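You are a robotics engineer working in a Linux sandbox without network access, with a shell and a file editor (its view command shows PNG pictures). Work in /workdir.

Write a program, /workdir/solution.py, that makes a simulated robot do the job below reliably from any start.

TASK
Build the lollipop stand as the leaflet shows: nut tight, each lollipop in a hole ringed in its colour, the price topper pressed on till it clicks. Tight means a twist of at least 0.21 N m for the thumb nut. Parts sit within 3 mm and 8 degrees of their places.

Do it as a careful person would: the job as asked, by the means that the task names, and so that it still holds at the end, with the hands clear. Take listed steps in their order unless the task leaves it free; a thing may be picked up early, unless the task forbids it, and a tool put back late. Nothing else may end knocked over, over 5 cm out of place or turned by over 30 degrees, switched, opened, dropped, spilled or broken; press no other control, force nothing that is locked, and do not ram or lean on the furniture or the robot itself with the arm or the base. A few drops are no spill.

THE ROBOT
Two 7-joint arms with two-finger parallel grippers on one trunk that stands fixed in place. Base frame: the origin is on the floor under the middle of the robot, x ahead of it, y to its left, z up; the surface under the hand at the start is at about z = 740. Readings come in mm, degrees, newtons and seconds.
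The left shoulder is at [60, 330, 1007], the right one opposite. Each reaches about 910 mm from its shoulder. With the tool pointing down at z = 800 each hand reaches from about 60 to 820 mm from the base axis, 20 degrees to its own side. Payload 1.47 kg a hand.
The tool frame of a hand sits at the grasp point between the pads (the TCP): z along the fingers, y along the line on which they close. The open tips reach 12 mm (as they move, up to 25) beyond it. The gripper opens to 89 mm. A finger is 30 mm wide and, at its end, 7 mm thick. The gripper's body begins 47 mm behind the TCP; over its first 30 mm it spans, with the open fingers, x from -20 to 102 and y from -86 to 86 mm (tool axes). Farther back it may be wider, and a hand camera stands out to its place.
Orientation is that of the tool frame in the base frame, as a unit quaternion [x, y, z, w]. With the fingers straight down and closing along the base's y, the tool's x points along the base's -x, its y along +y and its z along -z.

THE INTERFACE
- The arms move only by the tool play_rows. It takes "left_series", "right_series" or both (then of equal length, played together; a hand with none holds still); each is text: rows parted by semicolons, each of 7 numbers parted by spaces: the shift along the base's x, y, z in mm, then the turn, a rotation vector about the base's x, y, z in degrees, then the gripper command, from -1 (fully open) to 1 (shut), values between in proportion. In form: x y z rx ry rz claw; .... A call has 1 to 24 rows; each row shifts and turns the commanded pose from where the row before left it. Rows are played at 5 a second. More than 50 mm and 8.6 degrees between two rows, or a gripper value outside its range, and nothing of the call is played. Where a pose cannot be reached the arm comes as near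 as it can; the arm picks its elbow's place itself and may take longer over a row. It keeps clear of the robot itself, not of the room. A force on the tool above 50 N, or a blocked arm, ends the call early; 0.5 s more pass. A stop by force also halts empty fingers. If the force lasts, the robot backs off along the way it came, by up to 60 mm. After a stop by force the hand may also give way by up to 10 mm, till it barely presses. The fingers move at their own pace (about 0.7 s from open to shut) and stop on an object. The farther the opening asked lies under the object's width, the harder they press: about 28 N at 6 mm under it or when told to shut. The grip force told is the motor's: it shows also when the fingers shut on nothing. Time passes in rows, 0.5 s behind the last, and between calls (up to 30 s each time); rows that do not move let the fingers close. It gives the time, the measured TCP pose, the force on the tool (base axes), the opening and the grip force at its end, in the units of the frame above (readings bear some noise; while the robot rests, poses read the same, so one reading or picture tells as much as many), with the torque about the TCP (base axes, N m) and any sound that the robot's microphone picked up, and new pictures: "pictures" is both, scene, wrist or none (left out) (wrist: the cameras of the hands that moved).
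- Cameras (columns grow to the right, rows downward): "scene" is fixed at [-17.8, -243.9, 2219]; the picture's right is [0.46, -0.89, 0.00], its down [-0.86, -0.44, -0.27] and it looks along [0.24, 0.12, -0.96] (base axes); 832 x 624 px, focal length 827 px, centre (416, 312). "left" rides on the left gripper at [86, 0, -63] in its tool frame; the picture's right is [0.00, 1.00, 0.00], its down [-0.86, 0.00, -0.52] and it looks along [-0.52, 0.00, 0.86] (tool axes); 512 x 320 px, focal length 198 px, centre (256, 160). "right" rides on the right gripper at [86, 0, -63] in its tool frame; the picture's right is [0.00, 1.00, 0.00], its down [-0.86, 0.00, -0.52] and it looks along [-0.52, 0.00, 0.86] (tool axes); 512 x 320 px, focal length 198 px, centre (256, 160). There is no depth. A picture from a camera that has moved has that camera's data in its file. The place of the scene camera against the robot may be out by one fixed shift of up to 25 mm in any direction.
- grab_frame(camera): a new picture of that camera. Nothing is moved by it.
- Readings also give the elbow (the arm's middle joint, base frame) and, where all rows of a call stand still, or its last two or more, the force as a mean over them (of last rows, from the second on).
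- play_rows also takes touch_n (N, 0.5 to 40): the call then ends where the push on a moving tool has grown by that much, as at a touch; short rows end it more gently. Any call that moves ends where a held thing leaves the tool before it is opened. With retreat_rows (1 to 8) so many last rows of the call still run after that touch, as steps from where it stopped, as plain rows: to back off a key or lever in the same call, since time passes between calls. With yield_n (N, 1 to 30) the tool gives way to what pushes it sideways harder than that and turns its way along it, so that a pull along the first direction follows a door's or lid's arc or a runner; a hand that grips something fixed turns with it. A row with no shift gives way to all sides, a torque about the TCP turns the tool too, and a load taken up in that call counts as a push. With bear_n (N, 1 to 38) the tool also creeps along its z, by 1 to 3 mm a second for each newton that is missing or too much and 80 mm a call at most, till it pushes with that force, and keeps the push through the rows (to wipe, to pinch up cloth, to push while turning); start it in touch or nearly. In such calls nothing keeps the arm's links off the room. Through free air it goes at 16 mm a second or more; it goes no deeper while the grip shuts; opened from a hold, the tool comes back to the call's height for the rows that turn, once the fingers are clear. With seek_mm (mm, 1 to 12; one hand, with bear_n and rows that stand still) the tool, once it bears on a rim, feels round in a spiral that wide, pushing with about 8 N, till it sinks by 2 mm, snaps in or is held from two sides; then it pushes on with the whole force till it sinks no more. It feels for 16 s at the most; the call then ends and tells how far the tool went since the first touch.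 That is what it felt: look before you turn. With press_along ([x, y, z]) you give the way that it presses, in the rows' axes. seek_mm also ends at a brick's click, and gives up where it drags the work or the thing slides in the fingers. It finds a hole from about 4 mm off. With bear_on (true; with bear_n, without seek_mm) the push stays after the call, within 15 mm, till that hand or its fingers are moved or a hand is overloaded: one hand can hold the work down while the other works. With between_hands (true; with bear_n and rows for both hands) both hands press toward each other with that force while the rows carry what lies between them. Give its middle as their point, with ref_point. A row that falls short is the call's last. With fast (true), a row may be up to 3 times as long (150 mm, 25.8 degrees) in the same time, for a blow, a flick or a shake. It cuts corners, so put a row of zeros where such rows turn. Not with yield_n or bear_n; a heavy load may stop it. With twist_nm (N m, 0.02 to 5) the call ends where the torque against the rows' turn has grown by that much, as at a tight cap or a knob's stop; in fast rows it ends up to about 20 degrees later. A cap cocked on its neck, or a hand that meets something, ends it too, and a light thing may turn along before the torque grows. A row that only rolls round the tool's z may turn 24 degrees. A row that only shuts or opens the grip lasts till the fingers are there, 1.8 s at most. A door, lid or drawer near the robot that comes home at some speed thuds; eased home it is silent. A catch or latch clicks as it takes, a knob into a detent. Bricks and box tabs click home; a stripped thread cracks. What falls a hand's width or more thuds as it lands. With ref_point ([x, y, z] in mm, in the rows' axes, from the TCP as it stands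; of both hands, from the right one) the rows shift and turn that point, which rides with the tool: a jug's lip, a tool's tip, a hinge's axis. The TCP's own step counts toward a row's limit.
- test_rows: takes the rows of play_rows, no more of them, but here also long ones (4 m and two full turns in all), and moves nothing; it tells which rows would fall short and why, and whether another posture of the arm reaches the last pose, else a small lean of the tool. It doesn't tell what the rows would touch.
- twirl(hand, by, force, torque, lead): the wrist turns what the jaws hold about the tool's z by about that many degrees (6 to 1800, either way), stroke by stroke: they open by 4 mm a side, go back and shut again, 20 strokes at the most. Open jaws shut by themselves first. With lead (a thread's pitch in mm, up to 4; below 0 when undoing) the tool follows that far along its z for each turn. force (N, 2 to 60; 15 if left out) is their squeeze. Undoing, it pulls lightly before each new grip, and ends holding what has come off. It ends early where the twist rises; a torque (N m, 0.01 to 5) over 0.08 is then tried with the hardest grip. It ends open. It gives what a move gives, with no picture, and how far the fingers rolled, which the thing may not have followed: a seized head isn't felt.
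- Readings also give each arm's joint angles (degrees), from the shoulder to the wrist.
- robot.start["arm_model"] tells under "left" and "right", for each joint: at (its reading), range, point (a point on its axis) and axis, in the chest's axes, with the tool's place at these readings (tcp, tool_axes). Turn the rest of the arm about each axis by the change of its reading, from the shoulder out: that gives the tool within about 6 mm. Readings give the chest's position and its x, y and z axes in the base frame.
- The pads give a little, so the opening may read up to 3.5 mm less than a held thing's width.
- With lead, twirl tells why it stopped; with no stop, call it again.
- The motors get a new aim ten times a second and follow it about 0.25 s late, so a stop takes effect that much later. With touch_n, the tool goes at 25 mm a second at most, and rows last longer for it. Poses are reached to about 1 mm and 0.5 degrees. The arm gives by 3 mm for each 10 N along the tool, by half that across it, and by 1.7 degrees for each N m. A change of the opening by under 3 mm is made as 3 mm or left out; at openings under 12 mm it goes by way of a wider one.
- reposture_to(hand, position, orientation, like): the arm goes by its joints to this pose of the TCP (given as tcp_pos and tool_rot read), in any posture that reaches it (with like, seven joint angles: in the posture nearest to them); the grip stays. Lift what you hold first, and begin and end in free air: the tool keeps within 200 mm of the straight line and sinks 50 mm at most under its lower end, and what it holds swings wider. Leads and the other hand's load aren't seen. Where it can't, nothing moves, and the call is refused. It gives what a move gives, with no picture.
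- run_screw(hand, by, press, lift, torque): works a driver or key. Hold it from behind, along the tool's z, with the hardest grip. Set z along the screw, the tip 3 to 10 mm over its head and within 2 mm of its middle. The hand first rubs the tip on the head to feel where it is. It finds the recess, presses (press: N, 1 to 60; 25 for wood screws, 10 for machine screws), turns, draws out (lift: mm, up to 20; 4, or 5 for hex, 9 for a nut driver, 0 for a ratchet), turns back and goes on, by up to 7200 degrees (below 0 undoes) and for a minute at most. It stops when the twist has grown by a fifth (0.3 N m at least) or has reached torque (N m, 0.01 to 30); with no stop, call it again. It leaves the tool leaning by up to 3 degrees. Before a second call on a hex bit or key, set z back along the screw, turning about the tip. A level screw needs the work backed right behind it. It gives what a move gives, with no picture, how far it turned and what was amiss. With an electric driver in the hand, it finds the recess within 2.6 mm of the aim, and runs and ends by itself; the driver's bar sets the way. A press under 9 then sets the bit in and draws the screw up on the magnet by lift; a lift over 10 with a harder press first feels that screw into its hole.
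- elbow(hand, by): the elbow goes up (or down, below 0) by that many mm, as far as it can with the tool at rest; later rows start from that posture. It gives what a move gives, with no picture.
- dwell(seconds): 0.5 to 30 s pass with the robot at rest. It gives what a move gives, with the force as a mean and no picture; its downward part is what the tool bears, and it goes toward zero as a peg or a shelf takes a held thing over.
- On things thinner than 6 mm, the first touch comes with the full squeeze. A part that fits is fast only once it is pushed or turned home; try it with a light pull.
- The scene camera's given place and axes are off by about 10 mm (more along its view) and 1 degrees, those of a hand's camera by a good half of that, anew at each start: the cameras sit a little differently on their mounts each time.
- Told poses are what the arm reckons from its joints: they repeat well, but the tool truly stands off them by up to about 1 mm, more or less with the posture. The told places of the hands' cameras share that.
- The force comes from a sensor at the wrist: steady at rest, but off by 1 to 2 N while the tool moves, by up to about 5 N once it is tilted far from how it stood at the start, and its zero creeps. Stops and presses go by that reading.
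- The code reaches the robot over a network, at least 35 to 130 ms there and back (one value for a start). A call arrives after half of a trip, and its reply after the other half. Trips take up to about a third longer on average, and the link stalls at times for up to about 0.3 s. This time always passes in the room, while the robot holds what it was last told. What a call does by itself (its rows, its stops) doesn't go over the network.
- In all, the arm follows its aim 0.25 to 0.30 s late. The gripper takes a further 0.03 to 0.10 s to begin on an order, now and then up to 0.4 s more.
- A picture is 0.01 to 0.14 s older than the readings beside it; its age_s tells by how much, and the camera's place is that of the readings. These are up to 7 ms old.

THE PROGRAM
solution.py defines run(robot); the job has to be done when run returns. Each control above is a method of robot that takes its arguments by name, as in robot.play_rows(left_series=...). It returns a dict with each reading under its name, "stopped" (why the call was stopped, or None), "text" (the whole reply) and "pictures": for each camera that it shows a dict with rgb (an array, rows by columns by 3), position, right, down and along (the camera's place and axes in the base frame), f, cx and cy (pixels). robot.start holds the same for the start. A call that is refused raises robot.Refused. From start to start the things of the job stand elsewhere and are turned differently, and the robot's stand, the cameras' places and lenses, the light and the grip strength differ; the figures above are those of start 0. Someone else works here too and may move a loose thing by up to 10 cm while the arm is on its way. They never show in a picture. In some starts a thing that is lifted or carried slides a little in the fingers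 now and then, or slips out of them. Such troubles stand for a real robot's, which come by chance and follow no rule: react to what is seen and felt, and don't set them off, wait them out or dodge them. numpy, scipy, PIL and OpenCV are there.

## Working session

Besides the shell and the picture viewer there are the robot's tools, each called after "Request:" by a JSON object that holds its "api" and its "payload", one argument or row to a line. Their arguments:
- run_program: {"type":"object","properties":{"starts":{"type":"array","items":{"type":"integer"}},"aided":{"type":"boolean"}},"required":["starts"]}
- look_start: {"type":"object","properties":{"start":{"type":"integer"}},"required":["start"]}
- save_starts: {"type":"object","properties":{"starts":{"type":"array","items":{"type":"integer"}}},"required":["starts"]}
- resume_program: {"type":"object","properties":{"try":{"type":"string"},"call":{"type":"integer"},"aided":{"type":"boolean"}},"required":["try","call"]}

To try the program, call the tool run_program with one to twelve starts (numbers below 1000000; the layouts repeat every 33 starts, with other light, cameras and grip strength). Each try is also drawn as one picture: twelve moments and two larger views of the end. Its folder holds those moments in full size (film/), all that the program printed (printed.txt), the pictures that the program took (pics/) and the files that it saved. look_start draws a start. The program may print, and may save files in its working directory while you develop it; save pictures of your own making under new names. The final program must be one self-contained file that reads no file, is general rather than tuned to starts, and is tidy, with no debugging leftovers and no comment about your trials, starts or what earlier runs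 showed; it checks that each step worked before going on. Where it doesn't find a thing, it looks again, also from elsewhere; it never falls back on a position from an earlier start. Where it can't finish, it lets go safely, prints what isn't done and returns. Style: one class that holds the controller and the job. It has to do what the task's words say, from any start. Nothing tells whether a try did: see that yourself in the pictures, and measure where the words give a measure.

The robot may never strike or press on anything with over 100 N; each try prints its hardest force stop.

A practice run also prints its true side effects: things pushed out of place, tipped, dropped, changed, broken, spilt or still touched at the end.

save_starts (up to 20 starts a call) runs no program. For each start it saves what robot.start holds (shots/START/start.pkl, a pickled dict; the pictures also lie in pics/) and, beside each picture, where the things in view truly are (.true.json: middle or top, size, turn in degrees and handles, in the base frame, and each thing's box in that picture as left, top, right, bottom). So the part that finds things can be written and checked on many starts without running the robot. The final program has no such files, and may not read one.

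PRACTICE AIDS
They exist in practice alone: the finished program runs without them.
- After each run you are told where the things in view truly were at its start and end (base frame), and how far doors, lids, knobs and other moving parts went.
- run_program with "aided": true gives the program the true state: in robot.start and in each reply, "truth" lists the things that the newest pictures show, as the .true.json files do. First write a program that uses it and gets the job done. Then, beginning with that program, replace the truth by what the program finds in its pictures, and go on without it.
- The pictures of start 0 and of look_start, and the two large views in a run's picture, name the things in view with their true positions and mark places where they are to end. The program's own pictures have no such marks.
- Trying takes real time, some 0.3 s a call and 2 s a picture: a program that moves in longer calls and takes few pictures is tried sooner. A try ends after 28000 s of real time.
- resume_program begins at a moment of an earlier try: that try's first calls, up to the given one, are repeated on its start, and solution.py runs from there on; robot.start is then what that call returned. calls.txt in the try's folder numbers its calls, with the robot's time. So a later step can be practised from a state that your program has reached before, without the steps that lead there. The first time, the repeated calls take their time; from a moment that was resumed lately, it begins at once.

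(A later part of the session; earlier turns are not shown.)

```bash
cd /workdir; cat src/n_seeing.py src/o_handling.py
```

```text
    # ---------------------------------------------------------------- seeing

    def view(self, hand):
        """A hand camera's newest picture."""
        if hand not in (self.state["pictures"] or {}):
            self.move(hand, look=True)
        view = make_view(self.state["pictures"][hand], hand, self.pose(hand), self.opening(hand), self.mounts[hand])
        if hand in self.balance:
            find_tones(view, self.balance[hand])
        return view

    def built(self):
        return self.stack + list(self.planted.values())

    def solid(self, without=None):
        return solid_of([t for t in self.loose + self.built() if t is not without])

    def carried(self, hand):
        """What a hand holds, where it is now."""
        return put(self.held[hand], compose(self.pose(hand), pose_of(self.held[hand])))

    def gauge(self):
        """The topmost part of the stand that shows well where the stand is."""
        return [t for t in self.stack if t.kind in GAUGES][-1]

    def follow(self, part, seen):
        """Moves all that is built along with one of its parts."""
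        spin = seen.rot @ part.rot.T if norm(rotvec(seen.rot @ part.rot.T)) > 3 else np.eye(3)
        start, end = part.place * vec(1, 1, 0), seen.place * vec(1, 1, 0)
        for thing in self.built():
            thing.place, thing.rot = end + spin @ (thing.place - start), spin @ thing.rot
        part.rot = seen.rot

    def find_stand(self, views, region):
        """Finds the stand again, wherever in a region it has got to. Gives how far that is from where it was."""
        gauge = self.gauge()
        level, was = gauge.place[2], gauge.place
        tried = [examine(views, gauge.kind, place, yaw, level=level)
                 for place, yaw in [(was, 0)] + candidates(blanked(views, self.stack[1:-1]), gauge.kind, region, 2, level)]
        seen = max(tried, key=lambda t: t.support)
        if credibility(seen) < 1:
            raise Setback("the stand is not to be seen")
        spin = wrap(azimuth(seen.rot[:, 0]) - azimuth(gauge.rot[:, 0]), 90) if gauge.kind in RINGS else 0
        self.follow(gauge, altered(seen, rot=turn(spin * UP) @ gauge.rot))
        return norm(gauge.place - was)

    def scan(self, passes):
        """Pictures of the table from above, taken with both hands."""
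        views, solid = [], self.solid()
        self.gap = dict.fromkeys(HANDS, FULL_GAP)
        for x, yaw, stops in passes:
            for y in stops:
                height = 1010 + 50 * (len(self.stack) > len(COLUMN) + 1)
                poses = {h: (vec(x, y - 300 + 300 * SIDE[h], height), tool_axes(yaw, -31)) for h in HANDS}
                if min(clearance(pose, FULL_GAP, solid) for pose in poses.values()) > 25:
                    self.play({h: self.route(h, poses[h], height) for h in HANDS}, look=True)
                    views += [self.view(h) for h in HANDS]
        return views

    def calibrate(self, views):
        """Learns each camera's colour cast and mounting from the first pictures of the table."""
        for hand in HANDS:
            self.balance[hand] = table_colour([v for v in views if v.hand == hand])
        for view in views:
            find_tones(view, self.balance[view.hand])
        marks = [altered(t, views=views) for t in detect(views, ("foot", "large tier", "block"), WHOLE_TABLE, rough=True)]
        fit(marks, (14, 8, 5, 3, 2), self.mounts)
        self.references = detect(views, [k for k in SEARCH if k not in COLOURS], WHOLE_TABLE)
        self.references = [t for t in self.references if t.kind not in ("leaflet", "topper", "peg block")]
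        fit(self.references, (3, 2), self.mounts)

    def missing(self):
        known = [t.kind for t in self.loose + self.built()]
        return [kind for kind, count in COUNTS.items() if known.count(kind) < count]

    def survey(self):
        """Finds everything on the table; while something is missing, looks again from elsewhere."""
        views = []
        for passes in SURVEYS:
            views = views[-12:] + self.scan(passes)
            if not self.balance:
                self.calibrate(views)
            if not self.stack:
                self.stack = detect(views, ["foot"], WHOLE_TABLE)
            elif self.find_stand(views, WHOLE_TABLE) > 4:
                self.sighted.clear()
            known = self.loose if passes is not SURVEYS[0] else []
            self.loose = known + detect(views, [k for k in SEARCH if k != "foot"], WHOLE_TABLE, self.built() + known)
            for thing in self.loose + self.stack:
                thing.views = []
            if not self.missing():
                break

    def look_round(self, hand, target, distance, count):
        """Pictures of a place from several sides."""
        self.park(OTHER[hand])
        self.gap[hand] = FULL_GAP
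        views = []
        for pose in viewpoints(self.arms[hand], target, distance, count, self.solid()):
            self.travel(hand, pose, look=True)
            views.append(self.view(hand))
        return views

    def sight_stand(self, hand):
        """Measures with one hand's camera just where the stand is and how it is turned."""
        for _ in range(3):
            if hand in self.sighted:
                return
            axis = self.stack[0].place
            views = self.look_round(hand, axis + 90 * UP, 215 + 40 * bool(self.planted), 4)
            if self.find_stand(views, (axis[:2] - 150, axis[:2] + 150)) < 15:
                marks = [altered(t, views=views) for t in self.stack if t.kind in GAUGES][-2:]
                self.references = self.references[:9] + marks
                fit(self.references, (4, 2, 1.5), self.mounts)
                self.follow(self.gauge(), marks[-1])
                if marks[-1].kind == "foot":
                    self.stack[0].rot = turn(post_yaw(views, self.stack[0].place) * UP)
                self.sighted.add(hand)
        if hand not in self.sighted:
            raise Setback("the stand does not stay where it is")

    # -------------------------------------------------------------- handling

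    def check_load(self, hand):
        held = self.held[hand]
        if held is not None and self.opening(hand) < held.width - 3:
            self.held[hand] = None
            raise Setback(f"the {held.kind} has slipped out of the {hand} hand")

    def pinch(self, hand, width, **options):
        """Closes the fingers, and tells whether they have something of this width between them."""
        self.grip(hand, width - 10, **options)
        return width - 2.5 < self.opening(hand) < width + 2.5

    def pick(self, thing, grasp):
        """Takes a thing off the table, with a last look at it on the way down."""
        hand = grasp.hand
        self.park(OTHER[hand])
        self.gap[hand] = grasp.opening
        self.travel(hand, raised(grasp.pose, HOVER), look=True)
        seen = refit(thing, [self.view(hand)])
        if seen is None or norm(seen.place - thing.place) > 8:
            raise Setback(f"the {thing.kind} is not where it was")
        if norm(seen.place - thing.place) < 2.5:
            seen.place = thing.place
        spin = turn(rotvec(seen.rot @ thing.rot.T) * UP) if thing.kind in LYING else np.eye(3)
        pose = (seen.place - thing.place) * vec(1, 1, 0) + thing.place + spin @ (grasp.pose[0] - thing.place), spin @ grasp.pose[1]
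        if descent_room(pose, grasp.opening, grasp.width, self.solid(thing)) < 0:
            pose = grasp.pose
        self.move(hand, raised(pose, 32))
        self.shift(hand, (pose[0] - self.pose(hand)[0]) * vec(0.7, 0.7, 0) + (pose[0][2] - self.aim[hand][0][2]) * UP, step=5, touch_n=5)
        if self.pose(hand)[0][2] > pose[0][2] + 3:
            raise Setback(f"the fingers met something on their way to the {thing.kind}")
        if not self.pinch(hand, grasp.width, look=True):
            raise Setback(f"the fingers did not close on the {thing.kind}")
        self.loose = [t for t in self.loose if t is not thing]
        self.take(hand, seen, grasp.width)
        self.lift(hand)

    def take(self, hand, thing, width):
        """Notes how a thing sits between the fingers that have just closed on it."""
        place, rot = compose(inverse(self.pose(hand)), pose_of(thing))
        if thing.kind in LYING and not (thing.kind in COLOURS and width > HEAD):
            rot = swing(rot[:, 2], unit(rot[:, 2] * vec(1, 0, 1))) @ rot
        self.held[hand] = altered(thing, place=place * vec(1, 0, 1), rot=rot, width=width, views=[])

    def lift(self, hand):
        """Lifts what a hand has taken, drawing it out first if it lies under the stand's rim."""
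        body, axis = solid_of([self.carried(hand)]), self.stack[0].place
        under = 98 - (norm(body[:, :2] - axis[:2]) - body[:, 3]).min()
        if len(self.stack) > 2 and under > 0 and body[:, 2].min() < TABLE + 30:
            self.shift(hand, 4 * UP)
            self.shift(hand, under * unit((self.aim[hand][0] - axis) * vec(1, 1, 0)), step=10)
        self.shift(hand, 12 * UP, step=6)
        self.shift(hand, (HOVER - 12) * UP, step=25)
        self.check_load(hand)

    def release(self, hand, gap):
        self.held[hand] = None
        self.grip(hand, gap)

    def lay_down(self, hand, users=()):
        """Lays what a hand holds on a free part of the table that the users' hands reach well."""
        held = self.held[hand]
        gap, keep_off = min(held.width + 18, 50), None if held.kind == "foot" else self.stack[0].place
        pose = free_spot(self.arms, hand, users or [hand], held, self.pose(hand), gap, self.solid(), keep_off)
        if pose is None:
            raise Setback(f"there is no room to lay the {held.kind} down")
        self.travel(hand, raised(pose, HOVER))
        self.move(hand, raised(pose, 14), step=25)
        self.move(hand, raised(pose, -6), step=3, touch_n=2.5)
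        self.check_load(hand)
        self.loose.append(at_rest(self.carried(hand)))
        self.release(hand, gap)
        self.shift(hand, HOVER * UP, step=25)

    def relocate(self, thing, users):
        """Moves a thing to where it is easier to take."""
        grasp = best_grasp(self.arms, all_grasps(thing), self.solid(thing))
        if grasp is None:
            raise Setback(f"no hand can take the {thing.kind}")
        self.pick(thing, grasp)
        self.lay_down(grasp.hand, users)

    def hand_over(self, giver, lean, taking):
        """Passes a lollipop or the topper to the other hand, which takes it by its upper end."""
        taker, held = OTHER[giver], self.held[giver]
        giving = meeting(self.arms, giver, held, taking, self.solid())
        if giving is None:
            raise Setback("the hands find no place to meet")
        self.travel(giver, giving)
        width, opening, standoff = (4.5, 30, 60) if held.kind == "topper" else (2 * HEAD, 45, 45)
        self.gap[taker] = opening
        expected = pose_of(self.carried(giver))
        self.travel(taker, backed(compose(expected, taking), standoff))
        self.play({h: [self.aim[h]] for h in HANDS}, look=True)
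        self.check_load(giver)
        slack = vec(3, 3, 5, 3, 3, 5) if held.kind == "topper" else vec(3, 3, 5, 0.02, 0.02, 0.02)
        seen = fit([altered(held, place=0 * UP, rot=np.eye(3), slack=slack,
                            views=[in_frame(self.view(h), *expected) for h in HANDS])], (10, 6, 3, 2))
        if seen.support < 0.3:
            raise Setback(f"the {held.kind} does not sit in the {giver} hand as it should")
        pose = compose(compose(expected, pose_of(seen)), taking)
        self.move(taker, backed(pose, standoff - 10))
        self.shift(taker, pose[0] - self.pose(taker)[0], step=5, touch_n=4)
        if norm(self.pose(taker)[0] - pose[0]) > 4 or not self.pinch(taker, width):
            self.grip(taker, opening)
            self.move(taker, backed(self.aim[taker], standoff))
            raise Setback(f"the {taker} hand did not get hold of the {held.kind}")
        self.held[taker] = altered(put(held, axial_grip(held.kind, lean)), width=width)
        self.release(giver, held.width + 22)
        self.move(giver, backed(self.aim[giver], 60), step=20)
        self.check_load(taker)
        self.park(giver)
```

```bash
cd /workdir; cat src/p_job.py; cat dev/shim.py
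```

```text
    # ------------------------------------------------------------ the column

    def lying(self, kind):
        things = [t for t in self.loose if t.kind == kind]
        if not things:
            raise Setback(f"no {kind} is to be seen")
        return things

    def holes(self, colour):
        """The free holes ringed in a colour: each as its tier's place in the stack and its ring's number."""
        return [(k, n) for k, part in enumerate(self.stack) for n, ring in enumerate(RINGS.get(part.kind, ()))
                if ring[0] == colour and (k, n) not in self.planted]

    def hole_place(self, hole):
        part = self.stack[hole[0]]
        return part.place + part.rot @ RINGS[part.kind][hole[1]][1]

    def finished_solid(self):
        """The stand as it will be."""
        foot = self.stack[0]
        parts = [make_thing(kind, foot.place + seat * UP, foot.rot) for kind, seat, _ in COLUMN]
        return solid_of([foot, *parts, *(make_thing(colour, p.place + p.rot @ at + (STICK - HOLE_DEPTH) * UP, DOWN)
                                         for p in parts for colour, at in RINGS.get(p.kind, ()))])

    def crowding(self):
        """The loose parts that the finished stand would cover or keep the hands from."""
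        axis, stand = self.stack[0].place, self.finished_solid()
        for thing in self.loose:
            near = norm(solid_of([thing])[:, :2] - axis[:2]).min()
            if thing.kind in (*COLOURS, "topper", "nut", "collar", "spacer", "small tier") and near < 190:
                fixed = solid_of([t for t in self.loose if t.kind in ("block", "peg block", "leaflet")])
                grasp = best_grasp(self.arms, all_grasps(thing), np.r_[stand, fixed], limit=4)
                if near < 104 or grasp is None:
                    yield thing

    def make_room(self):
        """Moves aside what lies too near the foot, while the hands can still get at it."""
        for thing in list(self.crowding()):
            if best_grasp(self.arms, all_grasps(thing), self.solid(thing)) is not None:
                self.relocate(thing, HANDS if thing.kind in LYING else ["left"])

    def plan_threading(self, kind, seat, leans):
        """The best part of a kind, with a grasp that brings it onto the post; and the hands that reach the post."""
        foot, yaws = self.stack[0], np.arange(0, 360, 10)
        solid = solid_of(self.loose + self.stack[1:]) if leans[0] else self.solid()
        costs = {(h, lean): delivery_costs(self.arms[h], [upright_grip(kind, foot.place + seat * UP, yaw, lean) for yaw in yaws],
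                                           50, solid, POST_TOP + 15 - seat) + 0.5 * (h not in self.sighted)
                 for h in HANDS for lean in leans}

        def sequel_for(thing):
            def sequel(hand, grasp):
                spins = yaws - grasp.yaw
                if kind in RINGS:
                    spins = azimuth(foot.rot[:, 0]) - azimuth(thing.rot[:, 0]) + np.arange(0, 360, 90)
                dear = costs[hand, grasp.lean][np.round((grasp.yaw + spins) / 10).astype(int) % len(yaws)]
                dear = dear + np.abs(wrap(spins)) / 300
                return dear.min(), spins[dear.argmin()]
            return sequel
        plans = [(best_grasp(self.arms, upright_grasps(t, leans), self.solid(t), sequel_for(t)), t) for t in self.lying(kind)]
        able = [h for h in HANDS if any(np.isfinite(costs[h, lean]).any() for lean in leans)]
        return *min(plans, key=lambda plan: plan[0].cost if plan[0] else np.inf), able

    def thread(self, kind, seat, leans):
        """Brings a part down the post onto its seat."""
        self.sight_stand("left")
        if kind == "large tier":
            self.make_room()
        for _ in range(3):
            grasp, thing, able = self.plan_threading(kind, seat, leans)
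            if not able:
                raise Setback("no hand reaches the post")
            if grasp is None:
                self.relocate(thing, able[:1])
            elif grasp.hand not in self.sighted:
                self.sight_stand(grasp.hand)
            else:
                break
        else:
            raise Setback(f"no hand can bring the {kind} to the post")
        hand = grasp.hand
        self.pick(thing, grasp)
        yaw = azimuth(self.carried(hand).rot[:, 0]) + grasp.plan
        if kind in RINGS:
            yaw += wrap(azimuth(self.stack[0].rot[:, 0]) - yaw, 90)
        self.travel(hand, self.on_post(hand, POST_TOP + 15, yaw), look=True)
        self.check_stand(hand)
        self.lower(hand, seat, yaw)
        part = altered(self.carried(hand), place=self.stack[0].place + seat * UP)
        self.stack.append(altered(part, rot=turn(azimuth(part.rot[:, 0]) * UP)))
        if kind == "nut":
            self.held[hand] = None
            self.screw(hand)
        else:
            self.release(hand, 50)
        self.shift(hand, (TABLE + POST_TOP + 45 - self.aim[hand][0][2]) * UP, step=25, look=True)
        self.check_stand(hand)

    def on_post(self, hand, height, yaw):
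        """The tool's pose that holds its part upright on the post's axis."""
        return compose((self.stack[0].place + height * UP, turn(yaw * UP)), inverse(pose_of(self.held[hand])))

    def check_stand(self, hand):
        """Checks the stand's place by a hand's newest picture, as far as its load leaves the stand in sight."""
        view, gauge = self.view(hand), self.gauge()
        if self.held[hand] is not None:
            view = behind(view, [self.carried(hand)])
        seen = fit([altered(gauge, views=[view])], (8, 4, 2, 1.5))
        if seen.sighted >= 40 and (seen.support < 0.3 or norm(seen.place - gauge.place) > 5):
            raise Setback("the stand is not where it was")

    def lower(self, hand, seat, yaw):
        """Lowers a held part over the stud and along the post till it bears on its seat."""
        held, twists, stalls = self.held[hand], [7, -7, 14, -14, 22, -22, 30, -30, 38, -38, 45], 0
        end = seat + 7 * (held.kind == "nut")
        self.settle(hand, self.on_post(hand, POST_TOP + 3, yaw), held.place)
        while stalls < 3:
            height = self.height(hand)
            if height < end - 9:
                raise Setback(f"the {held.kind} met no seat")
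            goal, step = next((goal, step) for goal, step in ((POST_TOP - 8, 2), (max(TAPER[1], end + 6), 5),
                                                              (max(TAPER[0], end + 6), 3), (end + 6, 5), (end - 12, 2))
                              if goal < height - 2)
            if not self.shift(hand, (goal - height) * UP, step=step, touch_n=4):
                continue
            height = self.height(hand)
            if height < end + 2.5:
                return
            self.move(hand, rest=3, bear_n=5, seek_mm=4 + 3 * stalls if height > POST_TOP - 6 else 2, press_along=[0, 0, -1])
            if self.height(hand) < height - 2:
                stalls = 0
            elif height < min(end + 12, POST_TOP - 8):
                return
            elif held.kind in RINGS and TAPER[0] < height < TAPER[1] and twists:
                self.shift(hand, (TAPER[1] - height) * UP, step=5)
                self.settle(hand, self.on_post(hand, TAPER[1], yaw + twists.pop(0)), held.place)
            else:
                stalls += 1
        raise Setback(f"the {held.kind} does not go down the post")

    def height(self, hand):
        """How high over the table a hand has its load."""
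        self.check_load(hand)
        return self.carried(hand).place[2] - TABLE

    def screw(self, hand):
        """Turns the nut between the fingers down the thread till it is tight."""
        for _ in range(6):
            stopped = self.call("twirl", hand=hand, by=1080, force=20, torque=TIGHT, lead=PITCH)["stopped"]
            self.aim[hand], self.gap[hand] = self.pose(hand), self.opening(hand)
            if stopped and "torque asked for" in stopped:
                self.tight = True
                return
        raise Setback("the nut does not come tight")

    # --------------------------------------------------------- the lollipops

    def plan_passing(self, kind, targets):
        """The best thing of a kind, with a grasp from which the other hand can stand it at one of the targets.

        The targets are places for the thing, by a key each."""
        solid, yaws, ends = self.solid(), np.arange(0, 360, 15), {}
        for hand in HANDS:
            for lean in (0, -10, -20):
                options = [(key, (place - rot @ axial_grip(kind, lean)[0], rot))
                           for key, place in targets.items() for rot in (tool_axes(yaw, lean) for yaw in yaws)]
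                costs = delivery_costs(self.arms[hand], [pose for _, pose in options], 36, solid, 50)
                if kind in COLOURS:
                    mouths = np.array([self.hole_place(hole) for hole, _ in options])
                    costs += blindness([raised(pose, HOLE_DEPTH + 8) for _, pose in options], mouths, solid)
                ends[hand, lean] = costs.min() + abs(lean + 5) / 15 + 0.5 * (hand not in self.sighted), options[costs.argmin()]

        def sequel_for(thing):
            def sequel(hand, grasp):
                giving, best = compose(inverse(pose_of(thing)), grasp.pose), (np.inf, None)
                for lean in (0, -10, -20):
                    cost, (key, pose) = ends[OTHER[hand], lean]
                    for taking in taking_poses(kind, giving, lean) if cost < best[0] else ():
                        total = cost + tightness(passing_room(giving, grasp.width + 22, taking), 15, 5)
                        best = min(best, (total, (lean, taking, key, pose)), key=lambda entry: entry[0])
                return best
            return sequel
        best = None, self.lying(kind)[0]
        for thing in self.lying(kind):
            grasp = best_grasp(self.arms, (socket_grasps if kind == "topper" else stick_grasps)(thing), self.solid(thing),
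                               sequel_for(thing), best[0].cost if best[0] else np.inf)
            best = (grasp, thing) if grasp else best
        return best

    def fetch(self, kind, targets):
        """Gets a lollipop or the topper into the hand that is to stand it. Gives the hand, the target's key and the pose."""
        for _ in range(3):
            grasp, thing = self.plan_passing(kind, targets())
            if grasp is None:
                self.relocate(thing, HANDS)
            elif OTHER[grasp.hand] not in self.sighted:
                self.sight_stand(OTHER[grasp.hand])
            else:
                lean, taking, key, pose = grasp.plan
                self.pick(thing, grasp)
                self.hand_over(grasp.hand, lean, taking)
                return OTHER[grasp.hand], key, pose
        raise Setback(f"no hand can bring the {kind} to the stand")

    def plant(self, colour):
        """Stands a lollipop in a free hole of its colour."""
        seated = (STICK - HOLE_DEPTH) * UP
        hand, hole, pose = self.fetch(colour, lambda: {hole: self.hole_place(hole) + seated for hole in self.holes(colour)})
        self.travel(hand, raised(pose, HOLE_DEPTH + 22), look=True)
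        views, toward = [], unit(pose[1][:, 0] * vec(1, 1, 0))
        for offset in (0, 0, 2, -2, 3.5, -3.5, 0):
            mouth = self.aim_stick(hand, hole, views)
            self.move(hand, self.stick_pose(hand, mouth + 7 * UP - 4 * toward, pose[1])[1], step=10, look=True)
            mouth = self.aim_stick(hand, hole, views)
            tip, upright = self.stick_pose(hand, mouth + 5 * UP + offset * toward, pose[1])
            self.settle(hand, upright, tip)
            self.shift(hand, -(HOLE_DEPTH + 10) * UP, step=2.5, touch_n=2)
            self.check_load(hand)
            depth = mouth[2] - compose(self.pose(hand), (tip, np.eye(3)))[0][2]
            if depth > HOLE_DEPTH - 6:
                break
            self.shift(hand, (depth + 20) * UP, step=10, look=True)
        else:
            raise Setback(f"the {colour} lollipop does not go into its hole")
        self.release(hand, 38)
        self.shift(hand, 45 * UP, step=15, look=True)
        self.planted[hole] = make_thing(colour, mouth + seated, DOWN)

    def aim_stick(self, hand, hole, views):
        """Measures from a new picture how the held lollipop sits, and gives the place of its hole."""
        view, held = self.view(hand), self.held[hand]
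        ring = fit([altered(held, place=self.hole_place(hole), rot=np.eye(3), parts=[spot(held.kind, 9.25, 0)],
                            solid=beads(0 * UP), slack=ROUND, views=[view])], (7, 4, 2, 1.5))
        if ring.support < 0.4:
            raise Setback(f"the {held.kind} ring is not where it was")
        views[:] = views[-1:] + [in_frame(view, *view.tool)]
        head = fit([altered(held, views=views[-1:], slack=vec(2, 0.3, 2, 0.02, 0.02, 0.02))], (6, 3, 2, 1.5)).place
        way, clarity = held_stick(views, head, held.rot[:, 2])
        if clarity > 0.3:
            self.held[hand] = put(held, (head, frame(way, EX)))
        return ring.place

    def stick_pose(self, hand, target, rot):
        """A held stick's tip in the tool frame, and the tool's pose, near some axes, that stands it upright at a target."""
        held = self.held[hand]
        tip, rot = held.place + STICK * held.rot[:, 2], swing(rot @ held.rot[:, 2], -UP) @ rot
        return tip, (target - rot @ tip, rot)

    # ------------------------------------------------------------ the topper

    def crown(self):
        """Presses the price topper onto the stud till it clicks."""
        hand, _, pose = self.fetch("topper", lambda: {"stud": self.stack[0].place + STUD * UP})
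        self.travel(hand, raised(pose, 45), look=True)
        self.check_stand(hand)
        view = self.view(hand)
        held = fit([altered(self.held[hand], views=[in_frame(view, *view.tool)], slack=vec(2, 0.5, 2, 1, 4, 1))], (8, 5, 3, 2))
        if held.support > 0.3:
            self.held[hand] = held
        held = self.held[hand]
        rot = swing(pose[1] @ held.rot[:, 2], UP) @ pose[1]
        self.settle(hand, (self.stack[0].place + (POST_TOP + 5) * UP - rot @ held.place, rot), held.place)
        self.shift(hand, (STUD - POST_TOP - 8) * UP, step=2, touch_n=3)
        self.check_load(hand)
        if self.carried(hand).place[2] > TABLE + POST_TOP - 3:
            self.move(hand, rest=3, bear_n=8, seek_mm=4, press_along=[0, 0, -1])
        for force in (20, 38):
            self.move(hand, rest=12, bear_n=force, press_along=[0, 0, -1])
            if "click" in self.state["text"]:
                self.clicked = True
                break
        self.stack.append(self.carried(hand))
        self.release(hand, 30)
        self.shift(hand, 60 * UP, step=15, look=True)

    # --------------------------------------------------------------- the job

    def recover(self):
        """Frees the hands and takes a fresh look at everything."""
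        for hand in HANDS:
            if self.held[hand] is None:
                self.grip(hand, max(self.gap[hand], min(self.opening(hand) + 15, 50)))
            if self.aim[hand][0][2] < 1000:
                near = norm(self.aim[hand][0][:2] - self.stack[0].place[:2]) < 130
                self.shift(hand, max((TABLE + POST_TOP + 70 if near else TABLE + 110) - self.aim[hand][0][2], 0) * UP, step=20)
        for hand in sorted(HANDS, key=lambda h: self.held[h] is not None):
            if self.held[hand] is not None:
                self.lay_down(hand)
            self.park(hand)
        self.survey()

    def persist(self, done, step, *arguments):
        """Works at a step till it is done, starting afresh after each setback."""
        setbacks, troubled = 0, False
        while troubled or not done():
            try:
                if troubled:
                    self.recover()
                    troubled = False
                else:
                    step(*arguments)
            except Setback as setback:
                print(f"Setback: {setback}.")
                setbacks, troubled = setbacks + 1, True
                if setbacks > 6:
                    raise

    def build(self):
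        self.persist(lambda: self.stack, self.survey)
        for count, part in enumerate(COLUMN, 2):
            self.persist(lambda: len(self.stack) >= count, self.thread, *part)
        for colour in COLOURS:
            self.persist(lambda: not self.holes(colour), self.plant, colour)
        self.persist(lambda: len(self.stack) > len(COLUMN) + 1, self.crown)
        for hand in HANDS:
            self.park(hand)


def run(robot):
    StandBuilder(robot).build()
# dev only: logs calls, records views and snapshots; resumes from /workdir/dev/resume.txt
import re as _re, pickle as _pk, time as _tm, traceback as _tb, os as _os, sys as _sys
np.set_printoptions(precision=1, suppress=True, linewidth=200)
_B = StandBuilder
def _slim(t):
    return None if t is None else {k: v for k, v in vars(t).items() if k in ('kind', 'place', 'rot', 'width', 'support', 'stick', 'tries', 'seen_by')}
def _fat(d):
    return None if d is None else altered(make_thing(d['kind'], d['place'], d['rot']), **{k: v for k, v in d.items() if k not in ('kind',)})
class StandBuilder(_B):
    def __init__(s, robot):
        s.n = 0; s.lg = open('log.txt', 'w', buffering=1); s.vf = open('views.pkl', 'wb'); s.pic = {}; s.depth = 0
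        snap = None
        if 'arm_model' not in robot.start or robot.start.get('t', 0) > 1:
            f = open('/workdir/dev/resume.txt').read().split()
            snap = _pk.load(open(f'/workdir/runs/{f[0]}/snap{int(f[1]):04d}.pkl', 'rb'))
            for k in ('arm_model', 'chest position', 'chest axes'): robot.start.setdefault(k, snap['start'][k])
        s.start0 = {k: robot.start[k] for k in ('arm_model', 'chest position', 'chest axes')}
        super().__init__(robot)
        if snap:
            s.n = snap['n']
            for k, v in snap['plain'].items(): setattr(s, k, v)
            s.loose = [_fat(t) for t in snap['loose']]; s.stack = [_fat(t) for t in snap['stack']]
            s.planted = {k: _fat(t) for k, t in snap['planted'].items()}; s.held = {k: _fat(t) for k, t in snap['held'].items()}
            s.references = []
            for d, vs in snap['references']:
                t = _fat(d); t.views = [_load_view(v, s) for v in vs]; s.references.append(t)
    def note(s, *a): print(*a, file=s.lg)
    def snap(s):
        skip = ('robot', 'state', 'arms', 'loose', 'stack', 'planted', 'held', 'references', 'n', 'lg', 'vf', 'pic', 'start0', 'depth')
        _pk.dump(dict(n=s.n, start=s.start0, plain={k: v for k, v in vars(s).items() if k not in skip},
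                      loose=[_slim(t) for t in s.loose], stack=[_slim(t) for t in s.stack], planted={k: _slim(t) for k, t in s.planted.items()},
                      held={k: _slim(t) for k, t in s.held.items()},
                      references=[(_slim(t), [v.rec for v in t.views]) for t in s.references]), open(f'snap{s.n:04d}.pkl', 'wb'))
    def call(s, control, **o):
        try: r = super().call(control, **o)
        except s.robot.Refused as e:
            s.note('REFUSED', control, str(e)[:300], {k: str(v)[:200] for k, v in o.items()}); raise
        s.n += 1
        for h in (r.get('pictures') or {}): s.pic[h] = s.n
        hs = [h for h in HANDS if h + '_series' in o or o.get('hand') == h]
        extra = [l for l in r['text'].split('\n') if not l.startswith(('left_', 'right_', 'chest', 't:', 'left joints', 'right joints', 'pictures'))]
        opt = ' '.join(f'{k}={v}' for k, v in o.items() if not k.endswith('_series') and k not in ('pictures', 'hand', 'position', 'orientation', 'like'))
        rows = max([o[k].count(';') + 1 for k in o if k.endswith('_series')] + [0])
        s.note('  %4d %6.1f' % (s.n, r.get('t', 0)), '' if control == 'play_rows' else control, f'r{rows}', opt, '[pic]' if r.get('pictures') else '',
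               *[f"{h[0]} {s.state[h + '_tcp_pos']} g{s.opening(h)} F{s.state[h + '_ft_force']}{(' M' + str(s.state[h + '_moment'])) if len(o) > 2 else ''} J{np.round(s.state[h + '_joint angles']).astype(int)[[2, 4, 6]].tolist()} e{s.state[h + '_elbow'][2]:.0f}" for h in hs],
               _re.sub('the force on the tool changed[^|]*', 'TOUCH', ' | '.join(extra))[:400] if extra else '')
        return r
    def view(s, hand):
        v = super().view(hand); p = s.state['pictures'][hand]
        _os.makedirs('v', exist_ok=True); _f = _os.path.abspath(f'v/{s.pic.get(hand, s.n):03d}_{hand}.png')
        if not _os.path.exists(_f): cv2.imwrite(_f, v.rgb[..., ::-1])
        v.rec = dict(file=_f, n=s.pic.get(hand, s.n), hand=hand, tool=v.tool, gap=s.opening(hand), mount=s.mounts[hand].copy(),
                     balance=s.balance.get(hand), held=_slim(s.held[hand]), pic={k: p[k] for k in ('position', 'right', 'down', 'along', 'f', 'cx', 'cy')})
        _pk.dump(v.rec, s.vf); s.vf.flush()
        return v
def _load_view(rec, s):
    v = make_view(dict(rec['pic'], rgb=cv2.imread(rec['file'].replace('/pics/','/v/'))[..., ::-1]), rec['hand'], rec['tool'], rec['gap'], s.mounts[rec['hand']])
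    find_tones(v, s.balance[rec['hand']]); v.rec = rec
    return v
def _brief(a):
    if isinstance(a, SimpleNamespace):
        if hasattr(a, 'kind'): return f'{a.kind}{a.place}' + (f' az{azimuth(a.rot[:, 2]):.0f} el{np.degrees(np.arcsin(a.rot[2, 2])):.0f}' if a.kind in LYING else f' yaw{azimuth(a.rot[:, 0]):.1f}') + f' s{a.support:.2f}'
        if hasattr(a, 'opening'): return f'grasp({getattr(a, "hand", "")} {a.pose[0]} lean{split_rotation(a.pose[1])[0]} yaw{split_rotation(a.pose[1])[1]:.0f} o{a.opening} w{a.width} c{a.cost:.1f})'
    if isinstance(a, tuple) and len(a) == 2 and np.shape(a[1]) == (3, 3): return f'pose({a[0]} lean{split_rotation(a[1])[0]} yaw{split_rotation(a[1])[1]:.0f})'
    if isinstance(a, (list, tuple)): return '(' + ','.join(_brief(x) for x in a[:5]) + ')' if not (a and hasattr(a[0], 'rgb')) else f'{len(a)}views'
    if callable(a) or isinstance(a, dict): return '.'
    return str(np.round(a, 1)) if isinstance(a, (float, np.ndarray)) else str(a)
def _trace(name, top=False, after=None):
    f = getattr(StandBuilder, name, None)
    if f is None: return
    def g(s, *a, **k):
        if top and not any(s.held.values()): s.snap()
        s.note('#' * (1 + s.depth), name, *[_brief(x) for x in a], f'@{s.n}'); s.depth += 1; t0 = _tm.process_time()
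        try: r = f(s, *a, **k)
        except Setback as e:
            if not getattr(e, 'told', 0): s.note('!! SETBACK', e); e.told = 1; print(f'[{s.n} {name}]', end=' ')
            raise
        finally: s.depth -= 1
        if after: s.note('   =>', name, after(s, r, *a), 'cpu%.1f' % (_tm.process_time() - t0))
        return r
    setattr(StandBuilder, name, g)
for _n in ('thread', 'plant', 'crown', 'recover', 'tighten', 'inspect'): _trace(_n, True)
for _n in ('pick', 'hand_over', 'relocate', 'lay_down', 'lower', 'screw', 'nudge', 'dislodge'): _trace(_n, after=lambda s, r, *a: [_brief(t) for t in s.held.values() if t is not None])
_trace('survey', True, lambda s, r: f'missing {s.missing()} mounts {s.mounts}\n      ' + '\n      '.join(_brief(t) + f' st{t.stick:.2f}' for t in s.stack[:1] + s.loose))
_trace('sight_stand', after=lambda s, r, h: f'{_brief(s.stack[0])} {_brief(s.gauge())} {s.mounts[h]}')
_trace('check_stand', after=lambda s, r, *a: _brief(s.gauge()))
_trace('aim_stick', after=lambda s, r, h, *a: f'hole {r} tip {s.held[h].place + STICK * s.held[h].rot[:, 2]} head {s.held[h].place}')
if _os.path.exists('/workdir/dev/patch.py'): exec(open('/workdir/dev/patch.py').read())
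def run(robot):
    b = StandBuilder(robot)
    try: b.build()
    except Exception: print(_tb.format_exc()[-900:]); b.note(_tb.format_exc())
    b.snap(); print('calls', b.n, 't', b.state['t'], 'cpu %.0f' % _tm.process_time(), 'stack', len(b.stack), 'planted', len(b.planted), 'tight', b.tight, 'clicked', b.clicked)
```

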